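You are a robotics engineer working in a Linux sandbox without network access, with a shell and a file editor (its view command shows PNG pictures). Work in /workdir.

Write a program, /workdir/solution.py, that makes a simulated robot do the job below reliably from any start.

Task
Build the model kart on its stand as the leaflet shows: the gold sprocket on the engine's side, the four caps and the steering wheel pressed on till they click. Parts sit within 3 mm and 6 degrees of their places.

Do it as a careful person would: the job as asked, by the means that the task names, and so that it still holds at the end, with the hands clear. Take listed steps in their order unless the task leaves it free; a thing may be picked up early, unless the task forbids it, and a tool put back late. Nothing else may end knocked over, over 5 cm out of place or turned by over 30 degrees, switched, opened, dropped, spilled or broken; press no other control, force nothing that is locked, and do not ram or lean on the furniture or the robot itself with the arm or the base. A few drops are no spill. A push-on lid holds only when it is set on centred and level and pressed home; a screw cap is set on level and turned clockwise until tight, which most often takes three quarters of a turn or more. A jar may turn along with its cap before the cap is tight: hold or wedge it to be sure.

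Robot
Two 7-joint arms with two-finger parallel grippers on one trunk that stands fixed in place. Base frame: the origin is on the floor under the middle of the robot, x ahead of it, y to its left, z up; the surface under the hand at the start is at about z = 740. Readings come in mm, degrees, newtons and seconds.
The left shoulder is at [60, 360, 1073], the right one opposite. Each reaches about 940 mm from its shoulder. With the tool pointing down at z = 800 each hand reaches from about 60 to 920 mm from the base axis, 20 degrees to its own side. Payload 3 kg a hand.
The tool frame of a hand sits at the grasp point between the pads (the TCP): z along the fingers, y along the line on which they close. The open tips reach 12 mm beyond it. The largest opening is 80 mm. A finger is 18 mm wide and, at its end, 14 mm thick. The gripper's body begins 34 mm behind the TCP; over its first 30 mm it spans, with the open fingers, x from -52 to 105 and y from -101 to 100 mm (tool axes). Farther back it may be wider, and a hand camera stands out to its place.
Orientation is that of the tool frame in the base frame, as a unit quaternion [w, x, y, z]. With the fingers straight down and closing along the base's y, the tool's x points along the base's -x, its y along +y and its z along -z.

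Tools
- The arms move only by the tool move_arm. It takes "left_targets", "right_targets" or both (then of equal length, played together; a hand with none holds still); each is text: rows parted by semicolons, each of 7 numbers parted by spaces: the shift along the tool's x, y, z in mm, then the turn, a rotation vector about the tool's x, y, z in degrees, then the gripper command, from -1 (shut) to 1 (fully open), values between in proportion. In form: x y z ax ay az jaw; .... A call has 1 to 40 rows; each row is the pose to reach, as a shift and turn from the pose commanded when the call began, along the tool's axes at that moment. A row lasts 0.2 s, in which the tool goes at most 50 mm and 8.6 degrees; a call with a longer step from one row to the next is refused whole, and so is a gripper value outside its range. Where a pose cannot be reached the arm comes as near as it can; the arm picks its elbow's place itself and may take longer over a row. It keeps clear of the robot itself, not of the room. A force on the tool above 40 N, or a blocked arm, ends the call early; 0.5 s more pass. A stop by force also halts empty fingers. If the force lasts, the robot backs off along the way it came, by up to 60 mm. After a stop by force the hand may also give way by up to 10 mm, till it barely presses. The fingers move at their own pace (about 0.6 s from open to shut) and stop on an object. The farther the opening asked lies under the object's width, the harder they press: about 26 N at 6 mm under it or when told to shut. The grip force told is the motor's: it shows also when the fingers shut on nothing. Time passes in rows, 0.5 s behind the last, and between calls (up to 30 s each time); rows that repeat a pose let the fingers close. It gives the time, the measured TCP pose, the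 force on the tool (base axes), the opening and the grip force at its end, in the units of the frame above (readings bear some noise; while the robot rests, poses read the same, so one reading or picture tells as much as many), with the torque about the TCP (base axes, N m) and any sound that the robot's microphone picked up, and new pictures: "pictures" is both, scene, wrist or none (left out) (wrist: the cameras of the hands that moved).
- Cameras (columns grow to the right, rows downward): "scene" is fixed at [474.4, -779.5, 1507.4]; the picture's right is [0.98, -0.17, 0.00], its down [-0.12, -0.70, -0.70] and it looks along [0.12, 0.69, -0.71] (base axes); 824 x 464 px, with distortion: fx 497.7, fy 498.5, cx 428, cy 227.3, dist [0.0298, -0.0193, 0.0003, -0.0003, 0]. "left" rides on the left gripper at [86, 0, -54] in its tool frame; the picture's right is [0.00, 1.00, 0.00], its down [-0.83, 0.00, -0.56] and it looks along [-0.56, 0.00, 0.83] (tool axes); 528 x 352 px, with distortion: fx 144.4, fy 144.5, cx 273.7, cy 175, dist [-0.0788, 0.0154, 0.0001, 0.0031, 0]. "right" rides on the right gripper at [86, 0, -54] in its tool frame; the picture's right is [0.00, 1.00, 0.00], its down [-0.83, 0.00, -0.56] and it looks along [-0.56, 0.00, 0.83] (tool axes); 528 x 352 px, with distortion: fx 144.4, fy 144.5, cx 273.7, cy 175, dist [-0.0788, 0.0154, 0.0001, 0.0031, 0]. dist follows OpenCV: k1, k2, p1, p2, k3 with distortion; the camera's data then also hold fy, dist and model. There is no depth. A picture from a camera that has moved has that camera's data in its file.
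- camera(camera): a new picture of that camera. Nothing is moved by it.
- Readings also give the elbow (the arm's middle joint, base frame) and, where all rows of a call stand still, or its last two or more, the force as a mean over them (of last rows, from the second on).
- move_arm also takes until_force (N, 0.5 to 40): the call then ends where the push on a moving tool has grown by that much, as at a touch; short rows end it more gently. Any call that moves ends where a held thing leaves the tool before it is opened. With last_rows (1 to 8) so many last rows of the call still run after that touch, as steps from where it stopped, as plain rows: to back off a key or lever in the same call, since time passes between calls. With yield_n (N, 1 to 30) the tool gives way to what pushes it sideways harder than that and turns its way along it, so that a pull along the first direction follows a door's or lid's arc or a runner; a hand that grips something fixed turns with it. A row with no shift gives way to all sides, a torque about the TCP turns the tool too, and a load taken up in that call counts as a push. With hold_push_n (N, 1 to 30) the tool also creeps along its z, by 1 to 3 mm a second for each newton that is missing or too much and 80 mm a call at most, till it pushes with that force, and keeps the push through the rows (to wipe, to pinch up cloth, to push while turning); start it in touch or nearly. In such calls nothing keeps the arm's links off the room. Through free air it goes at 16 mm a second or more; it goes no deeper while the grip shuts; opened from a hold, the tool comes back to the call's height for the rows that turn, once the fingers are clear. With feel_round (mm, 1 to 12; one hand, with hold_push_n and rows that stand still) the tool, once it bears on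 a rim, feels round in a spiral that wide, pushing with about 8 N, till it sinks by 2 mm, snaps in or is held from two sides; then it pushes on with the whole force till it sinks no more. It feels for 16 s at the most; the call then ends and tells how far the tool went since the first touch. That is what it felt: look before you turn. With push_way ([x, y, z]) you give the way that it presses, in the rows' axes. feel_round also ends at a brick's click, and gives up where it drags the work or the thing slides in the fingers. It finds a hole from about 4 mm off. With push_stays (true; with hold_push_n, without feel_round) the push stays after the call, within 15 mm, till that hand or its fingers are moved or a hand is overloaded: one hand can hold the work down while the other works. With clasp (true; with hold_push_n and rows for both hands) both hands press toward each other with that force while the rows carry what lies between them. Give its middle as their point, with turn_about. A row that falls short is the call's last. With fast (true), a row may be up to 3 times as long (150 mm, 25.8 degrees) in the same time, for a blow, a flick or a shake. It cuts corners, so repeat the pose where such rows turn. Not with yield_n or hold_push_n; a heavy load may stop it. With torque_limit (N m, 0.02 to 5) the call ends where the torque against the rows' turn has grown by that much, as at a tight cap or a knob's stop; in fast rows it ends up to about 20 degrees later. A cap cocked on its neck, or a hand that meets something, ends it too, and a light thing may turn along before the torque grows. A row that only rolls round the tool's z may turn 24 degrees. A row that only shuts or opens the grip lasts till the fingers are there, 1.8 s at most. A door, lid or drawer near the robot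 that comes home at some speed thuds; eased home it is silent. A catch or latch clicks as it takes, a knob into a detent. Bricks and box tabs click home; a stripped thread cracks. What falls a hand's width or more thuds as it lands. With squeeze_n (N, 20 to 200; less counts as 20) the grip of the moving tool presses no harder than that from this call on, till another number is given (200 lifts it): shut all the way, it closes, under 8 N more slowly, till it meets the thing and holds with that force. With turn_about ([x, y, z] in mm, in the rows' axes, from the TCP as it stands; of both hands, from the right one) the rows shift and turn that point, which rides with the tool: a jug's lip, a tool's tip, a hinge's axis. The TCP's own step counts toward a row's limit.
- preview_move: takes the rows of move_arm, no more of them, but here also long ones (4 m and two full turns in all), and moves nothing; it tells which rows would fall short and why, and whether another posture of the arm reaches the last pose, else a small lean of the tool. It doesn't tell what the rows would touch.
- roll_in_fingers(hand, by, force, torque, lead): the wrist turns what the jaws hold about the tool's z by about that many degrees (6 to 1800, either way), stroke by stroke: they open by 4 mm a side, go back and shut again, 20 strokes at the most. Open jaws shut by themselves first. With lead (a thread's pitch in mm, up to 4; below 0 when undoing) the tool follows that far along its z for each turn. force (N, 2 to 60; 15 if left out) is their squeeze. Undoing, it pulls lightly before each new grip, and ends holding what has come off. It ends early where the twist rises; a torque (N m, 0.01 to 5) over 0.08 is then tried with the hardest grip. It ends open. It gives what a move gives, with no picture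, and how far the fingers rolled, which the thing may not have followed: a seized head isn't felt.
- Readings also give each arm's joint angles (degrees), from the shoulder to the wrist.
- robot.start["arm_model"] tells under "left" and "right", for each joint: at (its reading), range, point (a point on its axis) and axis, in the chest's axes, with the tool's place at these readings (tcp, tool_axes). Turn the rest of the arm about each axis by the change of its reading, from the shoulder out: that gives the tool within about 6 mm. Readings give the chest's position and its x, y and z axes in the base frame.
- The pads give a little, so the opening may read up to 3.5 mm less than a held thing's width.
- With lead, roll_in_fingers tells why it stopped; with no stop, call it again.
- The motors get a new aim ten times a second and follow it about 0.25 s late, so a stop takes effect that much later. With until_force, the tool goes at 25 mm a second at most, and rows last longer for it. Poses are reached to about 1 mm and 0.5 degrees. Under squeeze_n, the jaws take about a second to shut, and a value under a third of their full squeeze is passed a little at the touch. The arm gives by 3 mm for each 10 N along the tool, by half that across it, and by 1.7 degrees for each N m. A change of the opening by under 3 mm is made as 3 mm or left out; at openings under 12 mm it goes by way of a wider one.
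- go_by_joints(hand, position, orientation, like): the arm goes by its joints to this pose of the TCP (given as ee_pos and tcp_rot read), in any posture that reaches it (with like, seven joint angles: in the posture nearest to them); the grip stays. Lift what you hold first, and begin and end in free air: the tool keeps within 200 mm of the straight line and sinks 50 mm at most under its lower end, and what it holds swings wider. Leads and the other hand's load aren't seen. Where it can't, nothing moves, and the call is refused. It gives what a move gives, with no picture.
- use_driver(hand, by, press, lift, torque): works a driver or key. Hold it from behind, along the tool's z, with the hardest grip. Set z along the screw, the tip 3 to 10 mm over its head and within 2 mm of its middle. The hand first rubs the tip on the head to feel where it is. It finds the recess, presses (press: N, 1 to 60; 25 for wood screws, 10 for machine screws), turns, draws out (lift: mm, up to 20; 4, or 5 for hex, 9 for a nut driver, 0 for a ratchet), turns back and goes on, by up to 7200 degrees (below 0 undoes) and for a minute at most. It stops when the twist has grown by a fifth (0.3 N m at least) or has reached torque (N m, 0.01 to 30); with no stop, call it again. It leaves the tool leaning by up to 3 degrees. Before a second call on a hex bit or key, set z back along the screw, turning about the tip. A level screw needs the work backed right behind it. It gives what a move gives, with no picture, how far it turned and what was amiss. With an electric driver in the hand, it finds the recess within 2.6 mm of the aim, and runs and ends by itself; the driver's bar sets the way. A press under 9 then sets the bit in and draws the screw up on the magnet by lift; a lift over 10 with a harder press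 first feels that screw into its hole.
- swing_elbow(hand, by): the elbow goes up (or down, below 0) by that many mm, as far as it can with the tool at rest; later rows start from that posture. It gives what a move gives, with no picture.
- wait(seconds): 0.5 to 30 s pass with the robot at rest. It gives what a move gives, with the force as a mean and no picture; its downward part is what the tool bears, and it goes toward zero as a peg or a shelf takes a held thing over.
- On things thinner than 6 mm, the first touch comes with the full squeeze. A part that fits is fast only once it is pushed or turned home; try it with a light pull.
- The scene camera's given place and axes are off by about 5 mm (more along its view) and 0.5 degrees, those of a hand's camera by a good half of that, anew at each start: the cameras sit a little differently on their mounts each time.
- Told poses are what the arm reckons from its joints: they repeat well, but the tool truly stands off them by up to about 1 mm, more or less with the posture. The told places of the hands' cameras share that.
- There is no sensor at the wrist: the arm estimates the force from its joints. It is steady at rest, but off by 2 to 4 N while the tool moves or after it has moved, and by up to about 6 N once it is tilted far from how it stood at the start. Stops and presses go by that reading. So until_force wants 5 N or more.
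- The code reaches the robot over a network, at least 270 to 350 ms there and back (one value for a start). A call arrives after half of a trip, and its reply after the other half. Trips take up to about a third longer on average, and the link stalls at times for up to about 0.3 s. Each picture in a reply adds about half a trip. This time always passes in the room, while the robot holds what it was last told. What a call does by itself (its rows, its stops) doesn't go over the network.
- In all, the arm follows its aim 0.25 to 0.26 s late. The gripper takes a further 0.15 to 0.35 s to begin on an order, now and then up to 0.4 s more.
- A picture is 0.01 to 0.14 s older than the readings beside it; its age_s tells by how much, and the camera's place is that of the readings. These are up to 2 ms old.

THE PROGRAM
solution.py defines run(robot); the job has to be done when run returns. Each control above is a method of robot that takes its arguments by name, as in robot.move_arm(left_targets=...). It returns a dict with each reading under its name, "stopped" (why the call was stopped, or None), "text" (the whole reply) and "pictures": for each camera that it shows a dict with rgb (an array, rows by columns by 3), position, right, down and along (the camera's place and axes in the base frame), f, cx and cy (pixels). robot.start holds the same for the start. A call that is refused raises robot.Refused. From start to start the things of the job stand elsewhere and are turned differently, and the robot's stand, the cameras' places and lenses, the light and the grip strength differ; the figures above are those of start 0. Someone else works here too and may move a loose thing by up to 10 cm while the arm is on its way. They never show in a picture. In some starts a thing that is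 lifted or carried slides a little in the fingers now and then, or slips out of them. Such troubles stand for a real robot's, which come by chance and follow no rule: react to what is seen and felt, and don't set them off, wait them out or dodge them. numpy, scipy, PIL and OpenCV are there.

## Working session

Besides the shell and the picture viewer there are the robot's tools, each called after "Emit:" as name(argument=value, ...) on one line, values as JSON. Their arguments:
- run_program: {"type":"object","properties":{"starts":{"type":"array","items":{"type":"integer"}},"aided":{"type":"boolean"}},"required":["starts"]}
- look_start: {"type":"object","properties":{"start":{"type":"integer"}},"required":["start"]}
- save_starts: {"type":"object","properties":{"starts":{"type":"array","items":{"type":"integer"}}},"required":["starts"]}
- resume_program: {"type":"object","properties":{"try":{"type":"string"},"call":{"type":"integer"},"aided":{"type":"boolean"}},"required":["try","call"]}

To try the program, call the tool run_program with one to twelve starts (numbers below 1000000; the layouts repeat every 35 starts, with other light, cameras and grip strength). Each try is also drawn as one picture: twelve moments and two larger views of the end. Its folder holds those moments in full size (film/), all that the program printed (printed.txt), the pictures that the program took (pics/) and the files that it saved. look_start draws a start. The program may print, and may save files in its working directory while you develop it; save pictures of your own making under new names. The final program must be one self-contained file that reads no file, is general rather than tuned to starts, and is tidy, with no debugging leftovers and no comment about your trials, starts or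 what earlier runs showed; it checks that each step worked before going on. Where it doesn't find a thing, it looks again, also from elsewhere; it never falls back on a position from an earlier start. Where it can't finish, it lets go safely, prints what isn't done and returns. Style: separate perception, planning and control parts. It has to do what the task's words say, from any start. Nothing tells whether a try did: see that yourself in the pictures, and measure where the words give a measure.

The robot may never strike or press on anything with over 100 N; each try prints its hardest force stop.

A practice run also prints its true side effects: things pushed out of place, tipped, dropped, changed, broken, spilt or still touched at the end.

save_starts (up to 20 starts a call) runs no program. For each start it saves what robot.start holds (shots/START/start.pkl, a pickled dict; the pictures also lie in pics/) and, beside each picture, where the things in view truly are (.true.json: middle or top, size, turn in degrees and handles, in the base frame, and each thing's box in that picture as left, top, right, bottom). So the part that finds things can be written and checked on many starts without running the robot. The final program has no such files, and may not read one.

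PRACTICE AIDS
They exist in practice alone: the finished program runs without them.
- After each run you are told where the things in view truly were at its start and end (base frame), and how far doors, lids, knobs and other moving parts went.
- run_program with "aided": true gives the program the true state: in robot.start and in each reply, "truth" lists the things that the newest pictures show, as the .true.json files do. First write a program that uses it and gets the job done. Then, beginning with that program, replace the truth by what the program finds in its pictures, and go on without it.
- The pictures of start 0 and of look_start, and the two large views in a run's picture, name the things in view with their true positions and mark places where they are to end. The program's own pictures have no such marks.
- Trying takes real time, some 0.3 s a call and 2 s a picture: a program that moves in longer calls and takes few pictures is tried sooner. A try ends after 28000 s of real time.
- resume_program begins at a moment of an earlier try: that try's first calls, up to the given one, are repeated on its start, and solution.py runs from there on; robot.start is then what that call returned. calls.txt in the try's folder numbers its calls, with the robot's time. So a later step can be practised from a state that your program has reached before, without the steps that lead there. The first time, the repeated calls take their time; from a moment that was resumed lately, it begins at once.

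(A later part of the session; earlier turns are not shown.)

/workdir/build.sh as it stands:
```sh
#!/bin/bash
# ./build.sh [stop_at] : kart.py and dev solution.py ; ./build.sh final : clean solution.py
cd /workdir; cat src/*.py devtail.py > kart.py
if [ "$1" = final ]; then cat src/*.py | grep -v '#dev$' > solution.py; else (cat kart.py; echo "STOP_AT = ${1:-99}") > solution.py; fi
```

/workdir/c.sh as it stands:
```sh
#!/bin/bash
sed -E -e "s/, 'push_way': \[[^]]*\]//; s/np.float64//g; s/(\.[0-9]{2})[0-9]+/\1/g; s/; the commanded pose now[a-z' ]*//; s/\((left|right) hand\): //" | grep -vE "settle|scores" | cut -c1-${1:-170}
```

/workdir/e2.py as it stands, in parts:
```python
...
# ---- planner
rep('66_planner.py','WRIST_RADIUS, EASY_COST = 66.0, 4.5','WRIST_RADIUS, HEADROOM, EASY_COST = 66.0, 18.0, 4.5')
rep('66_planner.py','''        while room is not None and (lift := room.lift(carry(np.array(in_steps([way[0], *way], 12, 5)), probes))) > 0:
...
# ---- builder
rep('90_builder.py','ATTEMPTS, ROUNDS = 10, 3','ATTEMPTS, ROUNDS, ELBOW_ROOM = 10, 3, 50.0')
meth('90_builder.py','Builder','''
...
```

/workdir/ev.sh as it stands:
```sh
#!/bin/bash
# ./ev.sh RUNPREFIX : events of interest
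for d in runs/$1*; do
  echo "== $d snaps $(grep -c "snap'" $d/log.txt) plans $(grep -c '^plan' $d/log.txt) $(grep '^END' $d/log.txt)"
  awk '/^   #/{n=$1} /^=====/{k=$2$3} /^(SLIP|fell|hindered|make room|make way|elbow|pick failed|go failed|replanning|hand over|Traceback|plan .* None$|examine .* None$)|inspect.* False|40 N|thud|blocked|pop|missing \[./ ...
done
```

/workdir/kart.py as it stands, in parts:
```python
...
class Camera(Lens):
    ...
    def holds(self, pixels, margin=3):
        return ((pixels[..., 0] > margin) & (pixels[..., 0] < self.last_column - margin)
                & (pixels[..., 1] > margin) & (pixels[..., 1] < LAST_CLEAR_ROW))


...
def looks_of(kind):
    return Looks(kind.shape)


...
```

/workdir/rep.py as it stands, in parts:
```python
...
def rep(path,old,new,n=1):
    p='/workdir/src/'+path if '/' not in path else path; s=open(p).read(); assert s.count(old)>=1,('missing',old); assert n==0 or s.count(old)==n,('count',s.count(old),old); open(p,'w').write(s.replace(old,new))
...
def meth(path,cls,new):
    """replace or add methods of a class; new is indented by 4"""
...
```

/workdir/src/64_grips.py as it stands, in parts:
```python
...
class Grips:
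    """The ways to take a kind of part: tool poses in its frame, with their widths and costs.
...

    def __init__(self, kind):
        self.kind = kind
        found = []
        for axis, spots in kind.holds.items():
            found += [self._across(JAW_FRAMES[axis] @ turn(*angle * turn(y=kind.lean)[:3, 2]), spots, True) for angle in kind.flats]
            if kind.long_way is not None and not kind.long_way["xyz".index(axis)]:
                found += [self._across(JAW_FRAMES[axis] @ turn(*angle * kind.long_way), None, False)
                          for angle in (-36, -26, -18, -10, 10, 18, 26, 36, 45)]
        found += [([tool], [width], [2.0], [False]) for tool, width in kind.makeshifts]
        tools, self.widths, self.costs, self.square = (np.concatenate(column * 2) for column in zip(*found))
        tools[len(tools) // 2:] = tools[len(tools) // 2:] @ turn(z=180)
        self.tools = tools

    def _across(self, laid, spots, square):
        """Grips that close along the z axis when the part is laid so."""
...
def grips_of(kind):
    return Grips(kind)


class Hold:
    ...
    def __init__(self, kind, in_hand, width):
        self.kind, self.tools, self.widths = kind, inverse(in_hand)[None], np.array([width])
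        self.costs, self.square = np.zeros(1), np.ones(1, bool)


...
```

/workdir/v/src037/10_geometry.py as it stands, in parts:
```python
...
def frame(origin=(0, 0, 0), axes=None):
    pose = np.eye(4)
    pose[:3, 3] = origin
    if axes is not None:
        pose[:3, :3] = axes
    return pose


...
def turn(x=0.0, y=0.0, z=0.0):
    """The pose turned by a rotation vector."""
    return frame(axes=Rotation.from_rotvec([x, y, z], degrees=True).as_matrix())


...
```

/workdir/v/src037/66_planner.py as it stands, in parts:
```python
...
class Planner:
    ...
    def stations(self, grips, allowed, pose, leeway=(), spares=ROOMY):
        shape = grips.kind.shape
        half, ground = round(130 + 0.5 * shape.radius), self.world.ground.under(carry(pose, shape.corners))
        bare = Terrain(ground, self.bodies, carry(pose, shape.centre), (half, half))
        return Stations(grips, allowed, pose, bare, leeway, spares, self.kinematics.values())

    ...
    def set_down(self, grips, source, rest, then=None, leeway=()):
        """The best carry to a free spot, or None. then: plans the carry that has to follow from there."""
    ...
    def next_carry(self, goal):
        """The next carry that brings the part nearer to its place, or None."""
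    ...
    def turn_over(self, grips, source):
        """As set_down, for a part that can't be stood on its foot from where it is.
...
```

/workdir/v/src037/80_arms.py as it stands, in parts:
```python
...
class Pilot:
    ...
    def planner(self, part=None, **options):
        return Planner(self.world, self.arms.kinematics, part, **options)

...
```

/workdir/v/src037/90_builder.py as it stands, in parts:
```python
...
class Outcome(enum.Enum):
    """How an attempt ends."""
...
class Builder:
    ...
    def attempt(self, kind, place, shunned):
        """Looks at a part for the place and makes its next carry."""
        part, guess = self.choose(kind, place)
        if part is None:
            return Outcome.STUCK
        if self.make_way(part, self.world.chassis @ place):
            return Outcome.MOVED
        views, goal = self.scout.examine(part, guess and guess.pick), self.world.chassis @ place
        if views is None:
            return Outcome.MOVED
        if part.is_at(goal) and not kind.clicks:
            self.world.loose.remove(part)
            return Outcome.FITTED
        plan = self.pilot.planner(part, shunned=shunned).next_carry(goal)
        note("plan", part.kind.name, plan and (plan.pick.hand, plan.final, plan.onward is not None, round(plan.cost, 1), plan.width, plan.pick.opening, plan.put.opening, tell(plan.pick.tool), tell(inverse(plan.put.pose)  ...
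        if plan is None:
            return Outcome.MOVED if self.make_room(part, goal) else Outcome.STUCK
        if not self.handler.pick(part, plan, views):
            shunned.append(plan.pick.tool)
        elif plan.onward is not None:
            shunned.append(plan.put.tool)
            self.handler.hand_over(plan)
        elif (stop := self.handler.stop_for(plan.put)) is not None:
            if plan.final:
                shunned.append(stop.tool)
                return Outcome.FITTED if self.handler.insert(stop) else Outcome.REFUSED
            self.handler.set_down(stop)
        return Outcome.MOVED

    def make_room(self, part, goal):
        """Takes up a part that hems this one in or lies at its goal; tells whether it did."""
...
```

```bash
cd /workdir && export OMP_NUM_THREADS=1 OPENBLAS_NUM_THREADS=1 && python - <<'E'
from rep import *
rep('64_grips.py','''    def __init__(self, kind):
        self.kind = kind
        found = []
        for axis, spots in kind.holds.items():
''','''    def __init__(self, kind, lying=None):
        """lying: a pose of the part; for that, there are also grips that close in any level direction."""
        self.kind = kind
        found = [] if lying is None else [self._across(turn(x=90) @ turn(z=yaw) @ frame(axes=lying[:3, :3]), None, False)
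                                          for yaw in range(0, 180, 10)]
        for axis, spots in kind.holds.items():
''')
meth('66_planner.py','Planner','''
    def out_of_the_way(self, pinched=False):
        """A carry that brings the part to any free spot, or None. pinched: by any grip that the way it lies allows."""
        kind, pose = self.part.kind, self.part.pose
        grips = Grips(kind, pose) if pinched else grips_of(kind)
        source = self.stations(grips, True, pose)
        return self.set_down(grips, source, looks_of(kind).rests[0]) or self.turn_over(grips, source)
''')
rep('90_builder.py','''        plan = self.pilot.planner(part, shunned=shunned).next_carry(goal)
''','''        planner = self.pilot.planner(part, shunned=shunned)
        plan = planner.next_carry(goal)
        if plan is None and self.make_room(part, goal):
            return Outcome.MOVED
        plan = plan or self.pilot.planner(part, shunned=shunned).out_of_the_way(pinched=True)
''')
rep('90_builder.py','''        planner = self.pilot.planner(part, shunned=shunned)
        plan = planner.next_carry(goal)
''','''        plan = self.pilot.planner(part, shunned=shunned).next_carry(goal)
''')
rep('90_builder.py','''            return Outcome.MOVED if self.make_room(part, goal) else Outcome.STUCK
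''','''            return Outcome.STUCK
''')
E
sed -n '/^def frame/,/^$/p' src/10_geometry.py; cat src/80_arms.py; cat devtail.py | head -90
```

```text
def frame(origin=(0, 0, 0), axes=None):
    pose = np.eye(4)
    pose[:3, 3] = origin
    if axes is not None:
        pose[:3, :3] = axes
    return pose

# ======================================================================================
# Control: the arms
# ======================================================================================

TOUCH, MOST_ROWS = 7.0, 40
SOUNDS = {"snap": 1, "click": 1, "pop": -1}


class Slip(Exception):
    """What a hand held has left its fingers or moved in them."""


class Arms:
    """Moves the hands and keeps the newest readings; clicks counts the push fits heard to go home and not to come off."""

    def __init__(self, robot):
        self.robot = robot
        self.biases, self.camera_biases = dict.fromkeys(HANDS, np.zeros(3)), dict.fromkeys(HANDS, np.zeros(3))
        self._read(robot.start)
        self.pairs = {hand: [(self.pose(hand), camera_pose(robot.start["pictures"][hand]))] for hand in HANDS}
        self.mounts = {hand: mount_of(self.pairs[hand])[0] for hand in HANDS}
        self.kinematics = {hand: Kinematics(robot.start, hand) for hand in HANDS}
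        self.asked = dict.fromkeys(HANDS, FULL_OPENING)
        self.held_widths = {}
        self.clicks = 0

    def _read(self, reply):
        self.reply = reply
        self.poses = {hand: shift(*self.biases[hand] + self.camera_biases[hand]) @ self._told_pose(hand) for hand in HANDS}

    def _told_pose(self, hand):
        w, x, y, z = self.reply[hand + "_tcp_rot"]
        return frame(self.reply[hand + "_ee_pos"], Rotation.from_quat([x, y, z, w]).as_matrix())

    def _moved(self, hand, reply):
        self._read(reply)
        self.clicks += sum(change * reply.get("heard", "").count(sound) for sound, change in SOUNDS.items())
        if hand in self.held_widths and abs(self.opening(hand) - self.held_widths[hand]) > 3:
            self.held_widths[hand] = self.opening(hand)
            raise Slip
        return not reply["stopped"]

    def align(self):
        """Brings the hands' readings into line with the told places of their cameras."""
        for hand in HANDS:
            self.mounts[hand], self.biases[hand] = mount_of(self.pairs[hand])
        self._read(self.reply)

    def follow_cameras(self, cameras):
        """Corrects the hands' readings by the biases that were found for their cameras."""
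        self.camera_biases = {hand: camera.bias for hand, camera in cameras.items()}
        self._read(self.reply)

    def pose(self, hand):
        return self.poses[hand]

    def opening(self, hand):
        return self.reply[hand + "_grip_width"]

    def joints(self, hand):
        return np.array(self.reply[hand + "_joint angles"])

    def is_at(self, hand, goal, slack=3.0):
        distance, angle = gap_between(self.pose(hand), goal)
        return distance < slack and angle < 0.7 * slack

    def _rows(self, hand, steps, **options):
        jaw = 2 * self.asked[hand] / FULL_OPENING - 1
        rows = np.c_[steps[:, :3, 3], rotvec(steps), np.full(len(steps), jaw)]
        text = "; ".join(" ".join(f"{value:.3f}" for value in row) for row in rows)
        return self._moved(hand, self.robot.move_arm(**{hand + "_targets": text}, **options))

    def glide(self, hand, *goals, step=42.0, swing=7.5, rest=0, **options):
        """Goes in straight lines through the goals and rests for some rows, unless something stops it."""
        while goals:
            poses = in_steps([self.pose(hand), *goals], step, swing) + [goals[-1]] * rest
            poses, goals = poses[:MOST_ROWS], poses[MOST_ROWS:]
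            if not self._rows(hand, inverse(self.pose(hand)) @ poses, **options) or not self.is_at(hand, poses[-1], 5):
                return

    def creep(self, hand, goal, step=4.0, force=TOUCH):
        """Goes slowly and stops at a touch; tells whether it got to the goal."""
        self.glide(hand, goal, step=step, swing=3, rest=1, until_force=force)
        return self.is_at(hand, goal, 2)

    def set_opening(self, hand, opening):
        self.held_widths.pop(hand, None)
        self.asked[hand] = opening
        self._rows(hand, np.eye(4)[None])

    def grip(self, hand, width):
        """Shuts the fingers; tells whether they hold something of that width."""
        self.set_opening(hand, 0)
        if -3 < self.opening(hand) - width < 2.5:
            self.held_widths[hand] = self.opening(hand)
        return hand in self.held_widths

    def push_down(self, hand, force, rows, **options):
        down = (self.pose(hand)[:3, :3].T @ -UP).tolist()
        self._rows(hand, np.array([np.eye(4)] * rows), hold_push_n=force, push_way=down, **options)

    def go_by_joints(self, hand, goal):
        x, y, z, w = Rotation.from_matrix(goal[:3, :3]).as_quat()
        like = self.kinematics[hand].solve([goal])[0][0]
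        try:
            self._moved(hand, self.robot.go_by_joints(hand=hand, position=goal[:3, 3].tolist(),
                                                      orientation=[w, x, y, z], like=like.tolist()))
        except self.robot.Refused:
            return False
        return self.is_at(hand, goal, 5)

    def is_mirrored(self, hand):
        """Whether the shoulder has turned round, which leaves its first joint little room."""
        return abs(self.joints(hand)[2]) > 100

    def raise_elbow(self, hand):
        """Takes the elbow back up if it has wandered to one side."""
        usual = self.kinematics[hand].solve([self.pose(hand)])[0][0]
        if abs(usual[4] - self.joints(hand)[4]) > 45:
            note("elbow", hand, usual.round(), self.joints(hand).round(), self.reply[hand + "_elbow"])  #dev
            with contextlib.suppress(self.robot.Refused):
                self._moved(hand, self.robot.swing_elbow(hand=hand, by=300))
            note("      now", self.joints(hand).round(), self.reply[hand + "_elbow"])  #dev

    def shoot(self, hand):
        """A picture from a hand's camera, and the opening of its fingers."""
        picture = self.robot.camera(camera=hand)["pictures"][hand]
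        self.pairs[hand].append((self._told_pose(hand), camera_pose(picture)))
        note("      settle", tell(inverse(self.poses[hand]) @ shift(*self.camera_biases[hand]) @ camera_pose(picture) @ inverse(self.mounts[hand])), picture["age_s"])  #dev
        self.poses[hand] = shift(*self.camera_biases[hand]) @ camera_pose(picture) @ inverse(self.mounts[hand])
        return picture, self.opening(hand)


class Pilot:
    """Takes the hands through free air; the one that isn't working is parked."""

    def __init__(self, arms, world):
        self.arms, self.world = arms, world
        self.out = set(HANDS)

    def planner(self, part=None, **options):
        return Planner(self.world, self.arms.kinematics, part, **options)

    def park(self, hand):
        """Takes an empty hand out of the way."""
        self._travel(hand, parking(hand), hand_probes(self.arms.opening(hand)))
        self.out.discard(hand)

    def go(self, hand, goal, load=np.zeros((0, 3)), alone=True):
        """Brings the hand, with the points of its load, to the goal; tells whether it got there."""
        for other in self.out - {hand} if alone else ():
            self.park(other)
        self.out.add(hand)
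        probes = np.vstack([hand_probes(self.arms.opening(hand)), finger_probes(np.array(self.arms.asked[hand])), load])
        return self._travel(hand, goal, probes)

    def _travel(self, hand, goal, probes):
        if self.arms.is_mirrored(hand):
            self._unwind(hand, goal)
        self.arms.raise_elbow(hand)
        return self._follow(hand, goal, probes) or (self._unwind(hand, goal) and self._follow(hand, goal, probes))

    def _follow(self, hand, goal, probes):
        arms = self.arms
        room = self.planner().room if self.world.chassis is not None else None
        arms.glide(hand, *route(arms.kinematics[hand], room, arms.pose(hand), arms.joints(hand), goal, probes), rest=1)
        return arms.is_at(hand, goal, 5)

    def _unwind(self, hand, goal):
        """Goes up into free air, and there by its joints into a posture that suits the goal."""
        note("go failed", hand, gap_between(self.arms.pose(hand), goal), self.arms.joints(hand))  #dev
        arms, kinematics = self.arms, self.arms.kinematics[hand]
        eased = shift(z=50) @ kinematics.eased(arms.pose(hand), arms.joints(hand))
        arms.glide(hand, eased, in_free_air(kinematics, eased))
        return arms.pose(hand)[2, 3] > FREE_HEIGHT - 60 and arms.go_by_joints(hand, in_free_air(kinematics, goal))




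# ---- dev tail ----
import os, pickle, time, traceback, resource
_log = {}
def note(*a):
    if 'f' in _log: print(*a, file=_log['f'], flush=True)
def tell(p): return '[%.1f %.1f %.1f | %.1f %.1f %.1f]' % (*p[:3, 3], *rotvec(p))
def show(p):
    s = 'at %.1f %.1f %.1f yaw %.0f tilt %.0f' % (*p.centre, np.degrees(np.arctan2(p.pose[1, 0], p.pose[0, 0])), tilt_of(p.pose))
    T = [t for t in _log.get('truth') or [] if p.kind.name.split()[-1] in t['name'] and np.linalg.norm(p.centre - t['centre']) < 25]
    if T:
        t = min(T, key=lambda t: np.linalg.norm(p.centre - t['centre'])); s += ' TRUE %s %s yaw %s tilt %s' % (t['name'][-5:], np.round(t['centre'] - p.centre, 1), t['yaw'], t['tilt'])
    return s
class Proxy:
    def __init__(s, robot): s.robot, s.start, s.Refused, s.n = robot, robot.start, robot.Refused, 0
    def __getattr__(s, name):
        def call(**k):
            r = getattr(s.robot, name)(**k); s.n += 1; h = k.get('hand') or k.get('camera') or ('left' if 'left_targets' in k else 'right')
            if r.get('truth'): _log['truth'] = r['truth']
            o = {a: b for a, b in k.items() if 'targets' not in a and a not in ('position', 'orientation', 'like', 'push_way')}
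            rows = k.get(h + '_targets', '').count(';') + 1; extra = {a: b for a, b in r.items() if (a not in s.start or a == 'heard') and a != 'pictures' and 'joints allow' not in a and 'mean force' not in a and 'stopped in' not in a and 'stops so' not in a}
            if name != 'camera': note('   #%d t%.0f %s %s %dr %s -> %s F%s w%.1f %s %s' % (s.n, r['time'], name[:4], h[0], rows, o or '', r[h + '_ee_pos'], r[h + '_wrist_force'], r[h + '_grip_width'], (r['stopped'] or '').replace('the force on the tool changed by as much as was asked', 'TOUCH').replace('stopped in ', '')[:70], extra or ''))
            else: note('   #%d pic %s' % (s.n, h[0]))
            return r
        return call
def checkpoint(b):
    w = b.world; n = b.arms.robot.n
    pickle.dump(dict(n=n, cameras=w.cameras, chassis=w.chassis, ground=w.ground.pose, leaflet=w.leaflet, loose=[(p.kind.name, p.pose, p.score) for p in w.loose], fitted=[(k.name, p) for k, p in w.fitted], kin=b.arms.kinematics, asked=b.arms.asked, out=b.pilot.out) and
        dict(n=n, cameras={h: {a: v for a, v in vars(c).items() if a != 'sources'} for h, c in w.cameras.items()}, chassis=w.chassis, ground=w.ground.pose, leaflet=w.leaflet, loose=[(p.kind.name, p.pose, p.score) for p in w.loose], fitted=[(k.name, p) for k, p in w.fitted], start=_log['start'], biases=b.arms.biases, asked=b.arms.asked, out=b.pilot.out), open('state%d.pkl' % n, 'wb'))
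    note('== checkpoint', n, 'fitted', len(w.fitted), 'real %.0f cpu %.0f MB %.0f' % (time.time() - _log['t0'], time.process_time(), resource.getrusage(0).ru_maxrss / 1024))
def restore(w, d):
    K = {k.name: k for k in BUILD_ORDER}
    for h, c in d['cameras'].items():
        cam = w.cameras[h] = Camera.__new__(Camera); vars(cam).update({'bias': np.zeros(3), **c})
        flat = (np.stack(np.meshgrid(*map(np.arange, FLAT_SIZE)), axis=-1) - FLAT_MIDDLE) / FLAT_FOCAL; cam.sources = cam.project(np.dstack([flat, np.ones(flat.shape[:2])])).astype(np.float32)
    w.chassis, w.ground, w.leaflet = d['chassis'], Ground(d['ground']), d['leaflet']; w.loose = [Sighting(K[n], p, s) for n, p, s in d['loose']]
    w.fitted = [(K[n], min(K[n].places, key=lambda q: np.abs(q - p).sum())) for n, p in d['fitted']]
Arms._pose0 = staticmethod(lambda r, h: frame(r[h + '_ee_pos'], Rotation.from_quat(np.roll(r[h + '_tcp_rot'], -1)).as_matrix()))
Slip.__init__ = lambda s: note('SLIP')
_run, _first, _fit = run, Scout.first_survey, Builder.fit
def run(robot):
    _log.update(f=open('log.txt', 'w'), t0=time.time()); P = Proxy(robot); d = None
    if robot.start['time'] > 1:
        d = pickle.load(open(open('/workdir/resume.txt').read().strip(), 'rb')); P.n = d['n']; P.start = {**d['start'], **robot.start}; P.start['pictures'] = {h: dict(position=(m := Arms._pose0(P.start, h) @ d['cameras'][h]['in_tool'])[:3, 3], right=m[:3, 0], down=m[:3, 1], along=m[:3, 2]) for h in HANDS}
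    _log['start'] = {k: P.start[k] for k in ('arm_model', 'chest position', 'chest axes')}
    def first(s):
        if d is None:
            _first(s); note('mounts', *(tell(m) for m in s.arms.mounts.values()), *(b.round(2) for b in s.arms.biases.values()), *(b.round(2) for b in s.arms.camera_biases.values())); note('survey', tell(s.world.chassis), [(p.kind.name, round(p.score, 2), round(tilt_of(p.pose))) for p in s.world.loose if p.score < 1 or not p.upright], 'missing', [k.name for k in BUILD_ORDER if s.world.missing(k)]); checkpoint(s)
        else: restore(s.world, d); s.arms.asked, s.pilot.out, s.arms.biases = d['asked'], d['out'], d['biases']; s.arms.mounts = {h: c.in_tool for h, c in s.world.cameras.items()}; s.arms.follow_cameras(s.world.cameras)
    def fit(s, kind, place):
        if not any(k is kind and p is place for k, p in s.world.fitted):
            if len(s.world.fitted) >= STOP_AT: raise Trouble('dev stop')
            note('=====', kind.name); return _fit(s, kind, place)
    Scout.first_survey, Builder.fit = first, fit
    try: _run(P)
    except Exception: note(traceback.format_exc()); print(traceback.format_exc()[-600:])
    note('END real %.0f cpu %.0f' % (time.time() - _log['t0'], time.process_time()))
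import numpy as _np; _np.set_printoptions(legacy='1.25')
```

```bash
cd /workdir && ./build.sh && echo /workdir/runs/037_start188/state665.pkl > resume.txt
```

```text
(no output)
```

Emit:
resume_program(try="037_start188", call=665, aided=true)

```text
start 188: the program ran to its end; ended at 1666 s after 129 calls; force stops 0; side effects: none; picture: runs/038_start188/film.png
truly, at the start (base frame, mm): kart rear axle middle [743.0, 135.0, 770.0], turned -90.0 degrees; kart front wheel middle [748.0, -246.0, 768.0], turned 127.0 degrees; side pod middle [511.0, 82.0, 751.0], turned 91.0 degrees; kart front wheel middle [817.0, -152.0, 768.0], turned -155.0 degrees; side pod middle [556.0, -158.0, 761.0], turned -90.0 degrees; kart seat middle [811.0, 227.0, 779.0], turned -90.0 degrees; kart engine middle [751.0, 237.0, 772.0], turned -131.0 degrees; kart radiator middle [607.0, 212.0, 775.0], turned -69.0 degrees; kart silencer middle [633.0, 410.0, 748.0], turned -137.0 degrees; steering column middle [758.0, -367.0, 776.0], turned -123.0 degrees; kart fuel tank middle [802.0, -325.0, 766.0], turned -25.0 degrees; number panel middle [668.0, -355.0, 777.0], turned -104.0 degrees; nose cone middle [581.0, -481.0, 761.0], turned 176.0 degrees; kart rear bumper middle [715.0, 305.0, 764.0], turned -99.0 degrees; axle cap middle [668.0, 364.0, 752.0], turned 66.0 degrees; kingpin cap middle [764.0, -174.0, 756.0], turned -9.0 degrees
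truly, at the end (base frame, mm): kart rear axle middle [695.0, 14.0, 781.0], turned -90.0 degrees; kart front wheel middle [757.0, -147.0, 779.0], turned -90.0 degrees; side pod middle [622.0, -63.0, 779.0], turned 90.0 degrees; kart front wheel middle [633.0, -147.0, 779.0], turned 90.0 degrees; side pod middle [769.0, -63.0, 779.0], turned -90.0 degrees; kart seat middle [695.0, -31.0, 797.0], turned -90.0 degrees; kart engine middle [656.0, -32.0, 790.0], turned -89.0 degrees; kart radiator middle [736.0, -33.0, 793.0], turned -90.0 degrees; kart silencer middle [696.0, 43.0, 784.0], turned 90.0 degrees; steering column middle [695.0, -87.0, 794.0], turned -89.0 degrees; kart fuel tank middle [695.0, -119.0, 784.0], turned 90.0 degrees; number panel middle [696.0, -153.0, 795.0], turned -90.0 degrees; nose cone middle [695.0, -191.0, 779.0], turned -90.0 degrees; kart rear bumper middle [696.0, 67.0, 782.0], turned 90.0 degrees; axle cap middle [741.0, 14.0, 792.0], turned -90.0 degrees; kingpin cap middle [743.0, -147.0, 793.0], turned -9.0 degrees
Not fitted: a pressed-on part that came loose
```

```bash
cd /workdir && ./ev.sh 038 200 30; grep -c snap runs/038_start188/log.txt; grep "^plan\|^grip\|^pick\|^in hand" runs/038_start188/log.txt | cut -c1-200 | head -20
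```

```text
== runs/038_start188 snaps 1 plans 5 END real 204 cpu 55
#674 steeringcolumn plan steering column None
#692 steeringcolumn regrasp r F 9.3
#725 steeringcolumn SLIP
#736 steeringcolumn go failed right (53.68, 150.00) [ 151.5  -43.8 -121.6  109.7  -46.6   54.1  -67.1]
1
plan steering column None
plan steering column ('right', False, False, 9.3, 12.281304863379773, 26.281304863379773, 26.281304863379773, '[840.5 -70.4 773.4 | 170.2 -30.0 33.9]', '[-4.7 -13.5 46.4 | -96.9 84.5 33.4]')
grip 11.6 12.281304863379773
in hand [0.2 -0.3 1.3 | 0.7 2.3 -1.0] 0.97 at 857.0 -76.3 795.6 yaw 57 tilt 78 TRUE olumn [ 1.  -0.7  0.4] yaw 58.0 tilt 81
plan steering column ('left', True, False, 0.8, 10.399733021884458, 24.399733021884458, 21.399733021884458, '[562.8 117.6 779.1 | -156.4 -89.0 0.0]', '[-2.5 0.0 29.7 | -0.0 -180.0 -0.0]')
grip 10.4 10.399733021884458
in hand [0.0 -0.0 -0.6 | 0.3 -0.8 -0.0] 1.11 at 561.2 115.0 816.2 yaw -120 tilt 1 TRUE olumn [-0.2 -1.   0.8] yaw -121.0 tilt 1
in hand [0.0 0.2 -0.5 | -0.4 -2.5 0.1] 0.62 at 694.1 -85.9 843.3 yaw -90 tilt 3 TRUE olumn [-1.1  2.9 -8.3] yaw -90.0 tilt 3
in hand [0.1 0.1 0.7 | 0.1 -1.7 0.0] 0.37 at 695.6 -86.3 808.7 yaw -90 tilt 2 TRUE olumn [-0.6  2.3 -6.7] yaw -90.0 tilt 3 SLID 0.71 at 695.6 -92.4 796.8 yaw -90 tilt 1 TRUE olumn [-0.6  8.4  5.2] yaw
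plan steering column ('right', True, False, 0.8, 10.399733021884458, 24.399733021884458, 21.399733021884458, '[552.6 -176.9 778.8 | 155.8 -90.0 0.0]', '[0.0 0.0 29.7 | -180.0 -0.0 0.0]')
grip 10.4 10.399733021884458
in hand [-0.1 0.0 -0.0 | -0.1 0.1 0.0] 0.85 at 552.0 -175.9 815.4 yaw -59 tilt 1 TRUE olumn [ 1.  -0.1  1.6] yaw -59.0 tilt 1
in hand [0.2 -0.0 -0.2 | 0.0 0.3 -0.1] 0.68 at 694.6 -86.6 842.8 yaw -90 tilt 0 TRUE olumn [ 0.4 -0.4  1.2] yaw -90.0 tilt 0
in hand [0.3 -0.0 -0.4 | -0.1 -0.6 -0.0] 0.47 at 694.3 -86.0 804.0 yaw -90 tilt 1 TRUE olumn [0.7 0.  1. ] yaw -90.0 tilt 0
plan steering wheel ('right', True, False, 2.9, 42.8365281748047, 56.8365281748047, 53.8365281748047, '[572.6 -357.7 779.0 | 100.9 -123.8 30.8]', '[-4.1 0.0 20.2 | -171.0 18.0 -42.3]')
grip 41.8 42.8365281748047
in hand [0.0 -0.2 0.5 | -0.3 -0.8 0.3] 1.07 at 572.4 -359.2 813.1 yaw -90 tilt 1
in hand [0.2 -0.0 -0.6 | 0.4 0.6 -0.2] 0.81 at 695.5 -80.2 855.0 yaw -90 tilt 1
in hand [0.4 0.0 -0.6 | 0.2 0.4 -0.2] 0.81 at 694.2 -79.2 838.2 yaw -90 tilt 1
```

Emit:
run_program(starts=[193,194,195,196,199,200,201,202,203], aided=true)

```text
start 193: the program ran to its end; ended at 1178 s after 574 calls; force stops 0; side effects: none; picture: runs/039_start193/film.png
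truly, at the start (base frame, mm): kart rear axle middle [693.0, 185.0, 770.0], turned -90.0 degrees; kart front wheel middle [752.0, -197.0, 768.0], turned -30.0 degrees; side pod middle [456.0, 45.0, 752.0], turned 86.0 degrees; kart front wheel middle [686.0, -190.0, 768.0], turned 98.0 degrees; side pod middle [505.0, -108.0, 761.0], turned -90.0 degrees; kart seat middle [856.0, 266.0, 769.0], turned 113.0 degrees; kart engine middle [692.0, 328.0, 772.0], turned -17.0 degrees; kart radiator middle [625.0, 277.0, 775.0], turned -119.0 degrees; kart silencer middle [585.0, 390.0, 766.0], turned -83.0 degrees; steering column middle [698.0, -333.0, 776.0], turned 82.0 degrees; kart fuel tank middle [742.0, -272.0, 766.0], turned 50.0 degrees; number panel middle [605.0, -314.0, 777.0], turned -90.0 degrees; nose cone middle [593.0, -409.0, 761.0], turned -106.0 degrees; kart rear bumper middle [802.0, 393.0, 764.0], turned 104.0 degrees; axle cap middle [575.0, 283.0, 756.0], turned -94.0 degrees; kingpin cap middle [784.0, -121.0, 756.0], turned -27.0 degrees
truly, at the end (base frame, mm): kart rear axle middle [644.0, 64.0, 781.0], turned -90.0 degrees; kart front wheel middle [583.0, -97.0, 779.0], turned 90.0 degrees; side pod middle [571.0, -14.0, 779.0], turned 90.0 degrees; kart front wheel middle [706.0, -96.0, 779.0], turned -90.0 degrees; side pod middle [718.0, -14.0, 779.0], turned -90.0 degrees; kart seat middle [644.0, 19.0, 797.0], turned -90.0 degrees; kart engine middle [605.0, 18.0, 790.0], turned -89.0 degrees; kart radiator middle [686.0, 18.0, 793.0], turned -90.0 degrees; kart silencer middle [645.0, 94.0, 784.0], turned -90.0 degrees; steering column middle [645.0, -37.0, 794.0], turned -90.0 degrees; kart fuel tank middle [644.0, -70.0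, 784.0], turned 90.0 degrees; number panel middle [644.0, -103.0, 795.0], turned -91.0 degrees; nose cone middle [644.0, -141.0, 779.0], turned -90.0 degrees; kart rear bumper middle [644.0, 118.0, 782.0], turned 90.0 degrees; axle cap middle [691.0, 65.0, 792.0], turned -90.0 degrees; kingpin cap middle [597.0, -96.0, 793.0], turned 141.0 degrees
The kart is built.

start 194: the program ran to its end; ended at 1116 s after 528 calls; force stops 0; side effects: none; picture: runs/039_start194/film.png
truly, at the start (base frame, mm): kart rear axle middle [793.0, 85.0, 770.0], turned -90.0 degrees; kart front wheel middle [795.0, -285.0, 768.0], turned 8.0 degrees; side pod middle [605.0, -32.0, 761.0], turned -90.0 degrees; kart front wheel middle [772.0, -353.0, 768.0], turned -19.0 degrees; side pod middle [605.0, -208.0, 761.0], turned -90.0 degrees; kart seat middle [876.0, -30.0, 779.0], turned -130.0 degrees; kart engine middle [775.0, 141.0, 772.0], turned 112.0 degrees; kart radiator middle [779.0, 260.0, 775.0], turned -28.0 degrees; kart silencer middle [667.0, 159.0, 766.0], turned 101.0 degrees; steering column middle [815.0, -437.0, 776.0], turned 132.0 degrees; kart fuel tank middle [874.0, -422.0, 766.0], turned 41.0 degrees; number panel middle [676.0, -445.0, 777.0], turned -77.0 degrees; nose cone middle [854.0, -558.0, 758.0], turned 46.0 degrees; kart rear bumper middle [643.0, 264.0, 764.0], turned 90.0 degrees; axle cap middle [676.0, 206.0, 756.0], turned -109.0 degrees; kingpin cap middle [724.0, -384.0, 756.0], turned 130.0 degrees
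truly, at the end (base frame, mm): kart rear axle middle [745.0, -36.0, 781.0], turned -90.0 degrees; kart front wheel middle [684.0, -197.0, 779.0], turned 91.0 degrees; side pod middle [671.0, -114.0, 779.0], turned 90.0 degrees; kart front wheel middle [807.0, -197.0, 779.0], turned -90.0 degrees; side pod middle [819.0, -113.0, 779.0], turned -90.0 degrees; kart seat middle [745.0, -81.0, 797.0], turned -90.0 degrees; kart engine middle [705.0, -82.0, 790.0], turned -91.0 degrees; kart radiator middle [786.0, -82.0, 793.0], turned -90.0 degrees; kart silencer middle [744.0, -6.0, 784.0], turned -89.0 degrees; steering column middle [745.0, -137.0, 794.0], turned -93.0 degrees; kart fuel tank middle [745.0, -169.0, 784.0], turned 89.0 degrees; number panel middle [745.0, -203.0, 795.0], turned -90.0 degrees; nose cone middle [745.0, -241.0, 779.0], turned -90.0 degrees; kart rear bumper middle [745.0, 18.0, 782.0], turned -90.0 degrees; axle cap middle [699.0, -36.0, 792.0], turned -90.0 degrees; kingpin cap middle [793.0, -196.0, 793.0], turned -51.0 degrees
The kart is built.

start 195: the program ran to its end; ended at 1098 s after 530 calls; force stops 0; side effects: none; picture: runs/039_start195/film.png
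truly, at the start (base frame, mm): kart rear axle middle [793.0, 85.0, 770.0], turned -90.0 degrees; kart front wheel middle [878.0, -343.0, 768.0], turned -3.0 degrees; side pod middle [606.0, -32.0, 761.0], turned -90.0 degrees; kart front wheel middle [775.0, -310.0, 768.0], turned 54.0 degrees; side pod middle [606.0, -208.0, 761.0], turned -90.0 degrees; kart seat middle [936.0, 174.0, 773.0], turned 43.0 degrees; kart engine middle [808.0, 136.0, 772.0], turned 5.0 degrees; kart radiator middle [607.0, 245.0, 775.0], turned -170.0 degrees; kart silencer middle [626.0, 316.0, 756.0], turned 66.0 degrees; steering column middle [761.0, -417.0, 776.0], turned -97.0 degrees; kart fuel tank middle [857.0, -449.0, 766.0], turned 157.0 degrees; number panel middle [716.0, -454.0, 777.0], turned 179.0 degrees; nose cone middle [871.0, -531.0, 761.0], turned -90.0 degrees; kart rear bumper middle [922.0, 268.0, 762.0], turned -74.0 degrees; axle cap middle [564.0, 47.0, 746.0], turned -63.0 degrees; kingpin cap middle [829.0, -235.0, 756.0], turned -40.0 degrees
truly, at the end (base frame, mm): kart rear axle middle [745.0, -36.0, 781.0], turned -90.0 degrees; kart front wheel middle [684.0, -196.0, 779.0], turned 90.0 degrees; side pod middle [672.0, -113.0, 779.0], turned 90.0 degrees; kart front wheel middle [807.0, -197.0, 779.0], turned -89.0 degrees; side pod middle [820.0, -113.0, 779.0], turned -90.0 degrees; kart seat middle [746.0, -81.0, 797.0], turned -90.0 degrees; kart engine middle [705.0, -82.0, 790.0], turned -91.0 degrees; kart radiator middle [787.0, -83.0, 793.0], turned -90.0 degrees; kart silencer middle [746.0, -7.0, 784.0], turned 90.0 degrees; steering column middle [746.0, -137.0, 794.0], turned -90.0 degrees; kart fuel tank middle [746.0, -170.0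, 784.0], turned 89.0 degrees; number panel middle [746.0, -203.0, 795.0], turned -90.0 degrees; nose cone middle [745.0, -241.0, 779.0], turned -89.0 degrees; kart rear bumper middle [745.0, 17.0, 782.0], turned -90.0 degrees; axle cap middle [700.0, -35.0, 792.0], turned 89.0 degrees; kingpin cap middle [698.0, -196.0, 793.0], turned -131.0 degrees
The kart is built.

start 196: the program ran to its end; ended at 1146 s after 531 calls; force stops 0; side effects: none; picture: runs/039_start196/film.png
truly, at the start (base frame, mm): kart rear axle middle [793.0, 135.0, 770.0], turned -90.0 degrees; kart front wheel middle [854.0, -384.0, 768.0], turned -33.0 degrees; side pod middle [556.0, -13.0, 752.0], turned 78.0 degrees; kart front wheel middle [865.0, -207.0, 768.0], turned 77.0 degrees; side pod middle [605.0, -158.0, 761.0], turned -90.0 degrees; kart seat middle [896.0, 62.0, 779.0], turned 145.0 degrees; kart engine middle [740.0, 208.0, 772.0], turned -143.0 degrees; kart radiator middle [658.0, 335.0, 775.0], turned 65.0 degrees; kart silencer middle [723.0, 275.0, 766.0], turned -95.0 degrees; steering column middle [745.0, -371.0, 776.0], turned 22.0 degrees; kart fuel tank middle [782.0, -281.0, 766.0], turned 117.0 degrees; number panel middle [845.0, -315.0, 777.0], turned 13.0 degrees; nose cone middle [661.0, -459.0, 761.0], turned -101.0 degrees; kart rear bumper middle [856.0, 332.0, 764.0], turned 167.0 degrees; axle cap middle [613.0, 366.0, 747.0], turned -7.0 degrees; kingpin cap middle [760.0, -231.0, 756.0], turned -136.0 degrees
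truly, at the end (base frame, mm): kart rear axle middle [744.0, 15.0, 781.0], turned -90.0 degrees; kart front wheel middle [807.0, -146.0, 779.0], turned -90.0 degrees; side pod middle [671.0, -63.0, 779.0], turned 90.0 degrees; kart front wheel middle [683.0, -146.0, 779.0], turned 90.0 degrees; side pod middle [818.0, -63.0, 779.0], turned -90.0 degrees; kart seat middle [745.0, -30.0, 797.0], turned -90.0 degrees; kart engine middle [705.0, -31.0, 790.0], turned -89.0 degrees; kart radiator middle [786.0, -32.0, 793.0], turned -90.0 degrees; kart silencer middle [745.0, 44.0, 784.0], turned -90.0 degrees; steering column middle [745.0, -86.0, 794.0], turned -90.0 degrees; kart fuel tank middle [745.0, -119.0, 784.0], turned -90.0 degrees; number panel middle [745.0, -153.0, 795.0], turned -90.0 degrees; nose cone middle [745.0, -190.0, 779.0], turned -89.0 degrees; kart rear bumper middle [744.0, 68.0, 782.0], turned 90.0 degrees; axle cap middle [699.0, 15.0, 792.0], turned 90.0 degrees; axle cap middle [791.0, 15.0, 792.0], turned 90.0 degrees
The kart is built.

start 199: the program ran to its end; ended at 1122 s after 535 calls; force stops 0; side effects: none; picture: runs/039_start199/film.png
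truly, at the start (base frame, mm): kart rear axle middle [743.0, 185.0, 770.0], turned -90.0 degrees; kart front wheel middle [788.0, -261.0, 768.0], turned -134.0 degrees; side pod middle [556.0, 68.0, 761.0], turned -90.0 degrees; kart front wheel middle [713.0, -235.0, 769.0], turned -90.0 degrees; side pod middle [556.0, -108.0, 761.0], turned -90.0 degrees; kart seat middle [856.0, -55.0, 779.0], turned 112.0 degrees; kart engine middle [704.0, 302.0, 772.0], turned -118.0 degrees; kart radiator middle [564.0, 399.0, 775.0], turned 118.0 degrees; kart silencer middle [659.0, 276.0, 766.0], turned 0.0 degrees; steering column middle [711.0, -347.0, 776.0], turned -23.0 degrees; kart fuel tank middle [820.0, -171.0, 766.0], turned -18.0 degrees; number panel middle [663.0, -292.0, 777.0], turned -16.0 degrees; nose cone middle [788.0, -421.0, 761.0], turned 160.0 degrees; kart rear bumper middle [745.0, 365.0, 764.0], turned -90.0 degrees; axle cap middle [563.0, 268.0, 756.0], turned 24.0 degrees; kingpin cap middle [629.0, -228.0, 756.0], turned -90.0 degrees
truly, at the end (base frame, mm): kart rear axle middle [695.0, 65.0, 781.0], turned -90.0 degrees; kart front wheel middle [634.0, -97.0, 779.0], turned 91.0 degrees; side pod middle [622.0, -14.0, 779.0], turned 90.0 degrees; kart front wheel middle [757.0, -96.0, 779.0], turned -90.0 degrees; side pod middle [769.0, -13.0, 779.0], turned -90.0 degrees; kart seat middle [695.0, 20.0, 797.0], turned -90.0 degrees; kart engine middle [655.0, 19.0, 790.0], turned -89.0 degrees; kart radiator middle [736.0, 17.0, 793.0], turned -90.0 degrees; kart silencer middle [694.0, 94.0, 784.0], turned -90.0 degrees; steering column middle [695.0, -37.0, 794.0], turned -90.0 degrees; kart fuel tank middle [696.0, -70.0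, 784.0], turned -90.0 degrees; number panel middle [695.0, -103.0, 795.0], turned -90.0 degrees; nose cone middle [696.0, -141.0, 779.0], turned -90.0 degrees; kart rear bumper middle [694.0, 118.0, 782.0], turned 90.0 degrees; axle cap middle [741.0, 65.0, 792.0], turned -90.0 degrees; kingpin cap middle [647.0, -97.0, 793.0], turned 106.0 degrees
The kart is built.

start 200: the program ran to its end; ended at 1006 s after 498 calls; force stops 0; side effects: none; picture: runs/039_start200/film.png
truly, at the start (base frame, mm): kart rear axle middle [693.0, 185.0, 770.0], turned -90.0 degrees; kart front wheel middle [750.0, -235.0, 769.0], turned -90.0 degrees; side pod middle [506.0, 68.0, 761.0], turned -90.0 degrees; kart front wheel middle [784.0, -181.0, 768.0], turned -9.0 degrees; side pod middle [505.0, -108.0, 761.0], turned -90.0 degrees; kart seat middle [792.0, 35.0, 779.0], turned -112.0 degrees; kart engine middle [658.0, 264.0, 772.0], turned -133.0 degrees; kart radiator middle [567.0, 240.0, 775.0], turned -96.0 degrees; kart silencer middle [579.0, 425.0, 748.0], turned 85.0 degrees; steering column middle [663.0, -287.0, 776.0], turned -39.0 degrees; kart fuel tank middle [758.0, -119.0, 766.0], turned 125.0 degrees; number panel middle [669.0, -185.0, 777.0], turned -93.0 degrees; nose cone middle [645.0, -471.0, 751.0], turned 110.0 degrees; kart rear bumper middle [763.0, 340.0, 764.0], turned -35.0 degrees; axle cap middle [520.0, 297.0, 756.0], turned -110.0 degrees; kingpin cap middle [707.0, -210.0, 756.0], turned 177.0 degrees
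truly, at the end (base frame, mm): kart rear axle middle [645.0, 64.0, 781.0], turned -90.0 degrees; kart front wheel middle [707.0, -97.0, 779.0], turned -90.0 degrees; side pod middle [572.0, -14.0, 779.0], turned 90.0 degrees; kart front wheel middle [584.0, -97.0, 779.0], turned 90.0 degrees; side pod middle [719.0, -14.0, 779.0], turned -90.0 degrees; kart seat middle [645.0, 19.0, 797.0], turned -90.0 degrees; kart engine middle [605.0, 18.0, 790.0], turned -89.0 degrees; kart radiator middle [686.0, 17.0, 793.0], turned -90.0 degrees; kart silencer middle [645.0, 94.0, 784.0], turned -90.0 degrees; steering column middle [645.0, -37.0, 794.0], turned -90.0 degrees; kart fuel tank middle [645.0, -69.0, 784.0], turned 90.0 degrees; number panel middle [645.0, -103.0, 795.0], turned -90.0 degrees; nose cone middle [646.0, -141.0, 779.0], turned -90.0 degrees; kart rear bumper middle [645.0, 117.0, 782.0], turned 91.0 degrees; axle cap middle [691.0, 64.0, 792.0], turned -90.0 degrees; kingpin cap middle [597.0, -97.0, 793.0], turned -168.0 degrees
The kart is built.

start 201: the program ran to its end; ended at 1332 s after 679 calls; force stops 0; side effects: none; picture: runs/039_start201/film.png
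truly, at the start (base frame, mm): kart rear axle middle [738.0, 22.0, 770.0], turned 163.0 degrees; kart front wheel middle [724.0, -198.0, 768.0], turned -114.0 degrees; side pod middle [456.0, 68.0, 761.0], turned -90.0 degrees; kart front wheel middle [626.0, -214.0, 768.0], turned 97.0 degrees; side pod middle [455.0, -108.0, 761.0], turned -90.0 degrees; kart seat middle [775.0, 256.0, 776.0], turned -21.0 degrees; kart engine middle [606.0, 256.0, 772.0], turned 84.0 degrees; kart radiator middle [699.0, 440.0, 747.0], turned 117.0 degrees; kart silencer middle [553.0, 303.0, 766.0], turned -87.0 degrees; steering column middle [654.0, -327.0, 776.0], turned -122.0 degrees; kart fuel tank middle [729.0, -299.0, 766.0], turned 57.0 degrees; number panel middle [543.0, -345.0, 777.0], turned 21.0 degrees; nose cone middle [581.0, -452.0, 759.0], turned -27.0 degrees; kart rear bumper middle [716.0, 338.0, 764.0], turned 93.0 degrees; axle cap middle [434.0, 345.0, 756.0], turned 121.0 degrees; kingpin cap middle [520.0, -299.0, 756.0], turned 34.0 degrees
truly, at the end (base frame, mm): kart rear axle middle [595.0, 65.0, 781.0], turned -90.0 degrees; kart front wheel middle [657.0, -96.0, 779.0], turned -90.0 degrees; side pod middle [522.0, -13.0, 779.0], turned 90.0 degrees; kart front wheel middle [534.0, -96.0, 779.0], turned 90.0 degrees; side pod middle [669.0, -13.0, 779.0], turned -90.0 degrees; kart seat middle [595.0, 20.0, 797.0], turned -90.0 degrees; kart engine middle [555.0, 19.0, 790.0], turned -90.0 degrees; kart radiator middle [636.0, 19.0, 793.0], turned -90.0 degrees; kart silencer middle [595.0, 95.0, 784.0], turned 90.0 degrees; steering column middle [595.0, -36.0, 794.0], turned -90.0 degrees; kart fuel tank middle [595.0, -69.0, 784.0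], turned 90.0 degrees; number panel middle [595.0, -102.0, 795.0], turned -90.0 degrees; nose cone middle [595.0, -140.0, 779.0], turned -90.0 degrees; kart rear bumper middle [596.0, 118.0, 782.0], turned 90.0 degrees; axle cap middle [641.0, 65.0, 792.0], turned 90.0 degrees; kingpin cap middle [547.0, -96.0, 793.0], turned 140.0 degrees
The kart is built.

start 202: the program ran to its end; ended at 1724 s after 765 calls; force stops 0; side effects: none; picture: runs/039_start202/film.png
truly, at the start (base frame, mm): kart rear axle middle [694.0, 124.0, 760.0], turned -3.0 degrees; kart front wheel middle [569.0, -230.0, 768.0], turned 36.0 degrees; side pod middle [306.0, 68.0, 761.0], turned -90.0 degrees; kart front wheel middle [500.0, -181.0, 768.0], turned -9.0 degrees; side pod middle [305.0, -108.0, 761.0], turned -90.0 degrees; kart seat middle [561.0, 277.0, 779.0], turned -90.0 degrees; kart engine middle [501.0, 305.0, 772.0], turned -119.0 degrees; kart radiator middle [469.0, 412.0, 765.0], turned 106.0 degrees; kart silencer middle [287.0, 337.0, 766.0], turned -84.0 degrees; steering column middle [456.0, -284.0, 776.0], turned -155.0 degrees; kart fuel tank middle [511.0, -264.0, 766.0], turned 144.0 degrees; number panel middle [400.0, -301.0, 777.0], turned -3.0 degrees; nose cone middle [431.0, -475.0, 756.0], turned 8.0 degrees; kart rear bumper middle [495.0, 365.0, 764.0], turned -90.0 degrees; axle cap middle [421.0, 424.0, 747.0], turned -138.0 degrees; kingpin cap middle [572.0, -160.0, 756.0], turned -22.0 degrees
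truly, at the end (base frame, mm): kart rear axle middle [445.0, 64.0, 781.0], turned 90.0 degrees; kart front wheel middle [383.0, -96.0, 779.0], turned -90.0 degrees; side pod middle [372.0, -13.0, 779.0], turned 90.0 degrees; kart front wheel middle [507.0, -97.0, 779.0], turned -90.0 degrees; side pod middle [519.0, -14.0, 779.0], turned -90.0 degrees; kart seat middle [445.0, 20.0, 797.0], turned -90.0 degrees; kart engine middle [405.0, 19.0, 790.0], turned -90.0 degrees; kart radiator middle [486.0, 17.0, 793.0], turned 90.0 degrees; kart silencer middle [445.0, 94.0, 784.0], turned -90.0 degrees; steering column middle [445.0, -37.0, 794.0], turned -91.0 degrees; kart fuel tank middle [445.0, -70.0, 784.0], turned -90.0 degrees; number panel middle [445.0, -103.0, 795.0], turned -90.0 degrees; nose cone middle [444.0, -141.0, 779.0], turned -90.0 degrees; kart rear bumper middle [446.0, 117.0, 782.0], turned -90.0 degrees; axle cap middle [399.0, 65.0, 792.0], turned 90.0 degrees; kingpin cap middle [493.0, -97.0, 793.0], turned -40.0 degrees
The kart is built.

start 203: the program ran to its end; ended at 981 s after 509 calls; force stops 0; side effects: none; picture: runs/039_start203/film.png
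truly, at the start (base frame, mm): kart rear axle middle [693.0, 285.0, 770.0], turned -90.0 degrees; kart front wheel middle [773.0, -94.0, 768.0], turned 72.0 degrees; side pod middle [506.0, 168.0, 761.0], turned -90.0 degrees; kart front wheel middle [786.0, 0.0, 768.0], turned 122.0 degrees; side pod middle [506.0, -8.0, 761.0], turned -90.0 degrees; kart seat middle [761.0, 377.0, 779.0], turned -90.0 degrees; kart engine middle [683.0, 373.0, 772.0], turned -90.0 degrees; kart radiator middle [555.0, 401.0, 775.0], turned -59.0 degrees; kart silencer middle [482.0, 340.0, 766.0], turned -2.0 degrees; steering column middle [704.0, -191.0, 776.0], turned -42.0 degrees; kart fuel tank middle [750.0, -173.0, 766.0], turned 123.0 degrees; number panel middle [613.0, -189.0, 777.0], turned -165.0 degrees; nose cone middle [685.0, -361.0, 751.0], turned -88.0 degrees; kart rear bumper middle [684.0, 488.0, 764.0], turned -106.0 degrees; axle cap middle [468.0, 423.0, 752.0], turned 6.0 degrees; kingpin cap middle [637.0, -249.0, 756.0], turned -162.0 degrees
truly, at the end (base frame, mm): kart rear axle middle [646.0, 165.0, 781.0], turned -90.0 degrees; kart front wheel middle [707.0, 3.0, 779.0], turned -90.0 degrees; side pod middle [572.0, 87.0, 779.0], turned 90.0 degrees; kart front wheel middle [583.0, 4.0, 779.0], turned 90.0 degrees; side pod middle [719.0, 86.0, 779.0], turned -90.0 degrees; kart seat middle [645.0, 120.0, 797.0], turned -90.0 degrees; kart engine middle [606.0, 119.0, 790.0], turned -90.0 degrees; kart radiator middle [687.0, 118.0, 793.0], turned 90.0 degrees; kart silencer middle [645.0, 194.0, 784.0], turned -90.0 degrees; steering column middle [645.0, 63.0, 794.0], turned -90.0 degrees; kart fuel tank middle [645.0, 31.0, 784.0],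 turned -90.0 degrees; number panel middle [645.0, -2.0, 795.0], turned -90.0 degrees; nose cone middle [645.0, -41.0, 779.0], turned -90.0 degrees; kart rear bumper middle [646.0, 218.0, 782.0], turned 90.0 degrees; axle cap middle [600.0, 165.0, 792.0], turned -90.0 degrees; kingpin cap middle [597.0, 4.0, 793.0], turned 137.0 degrees
The kart is built.
```

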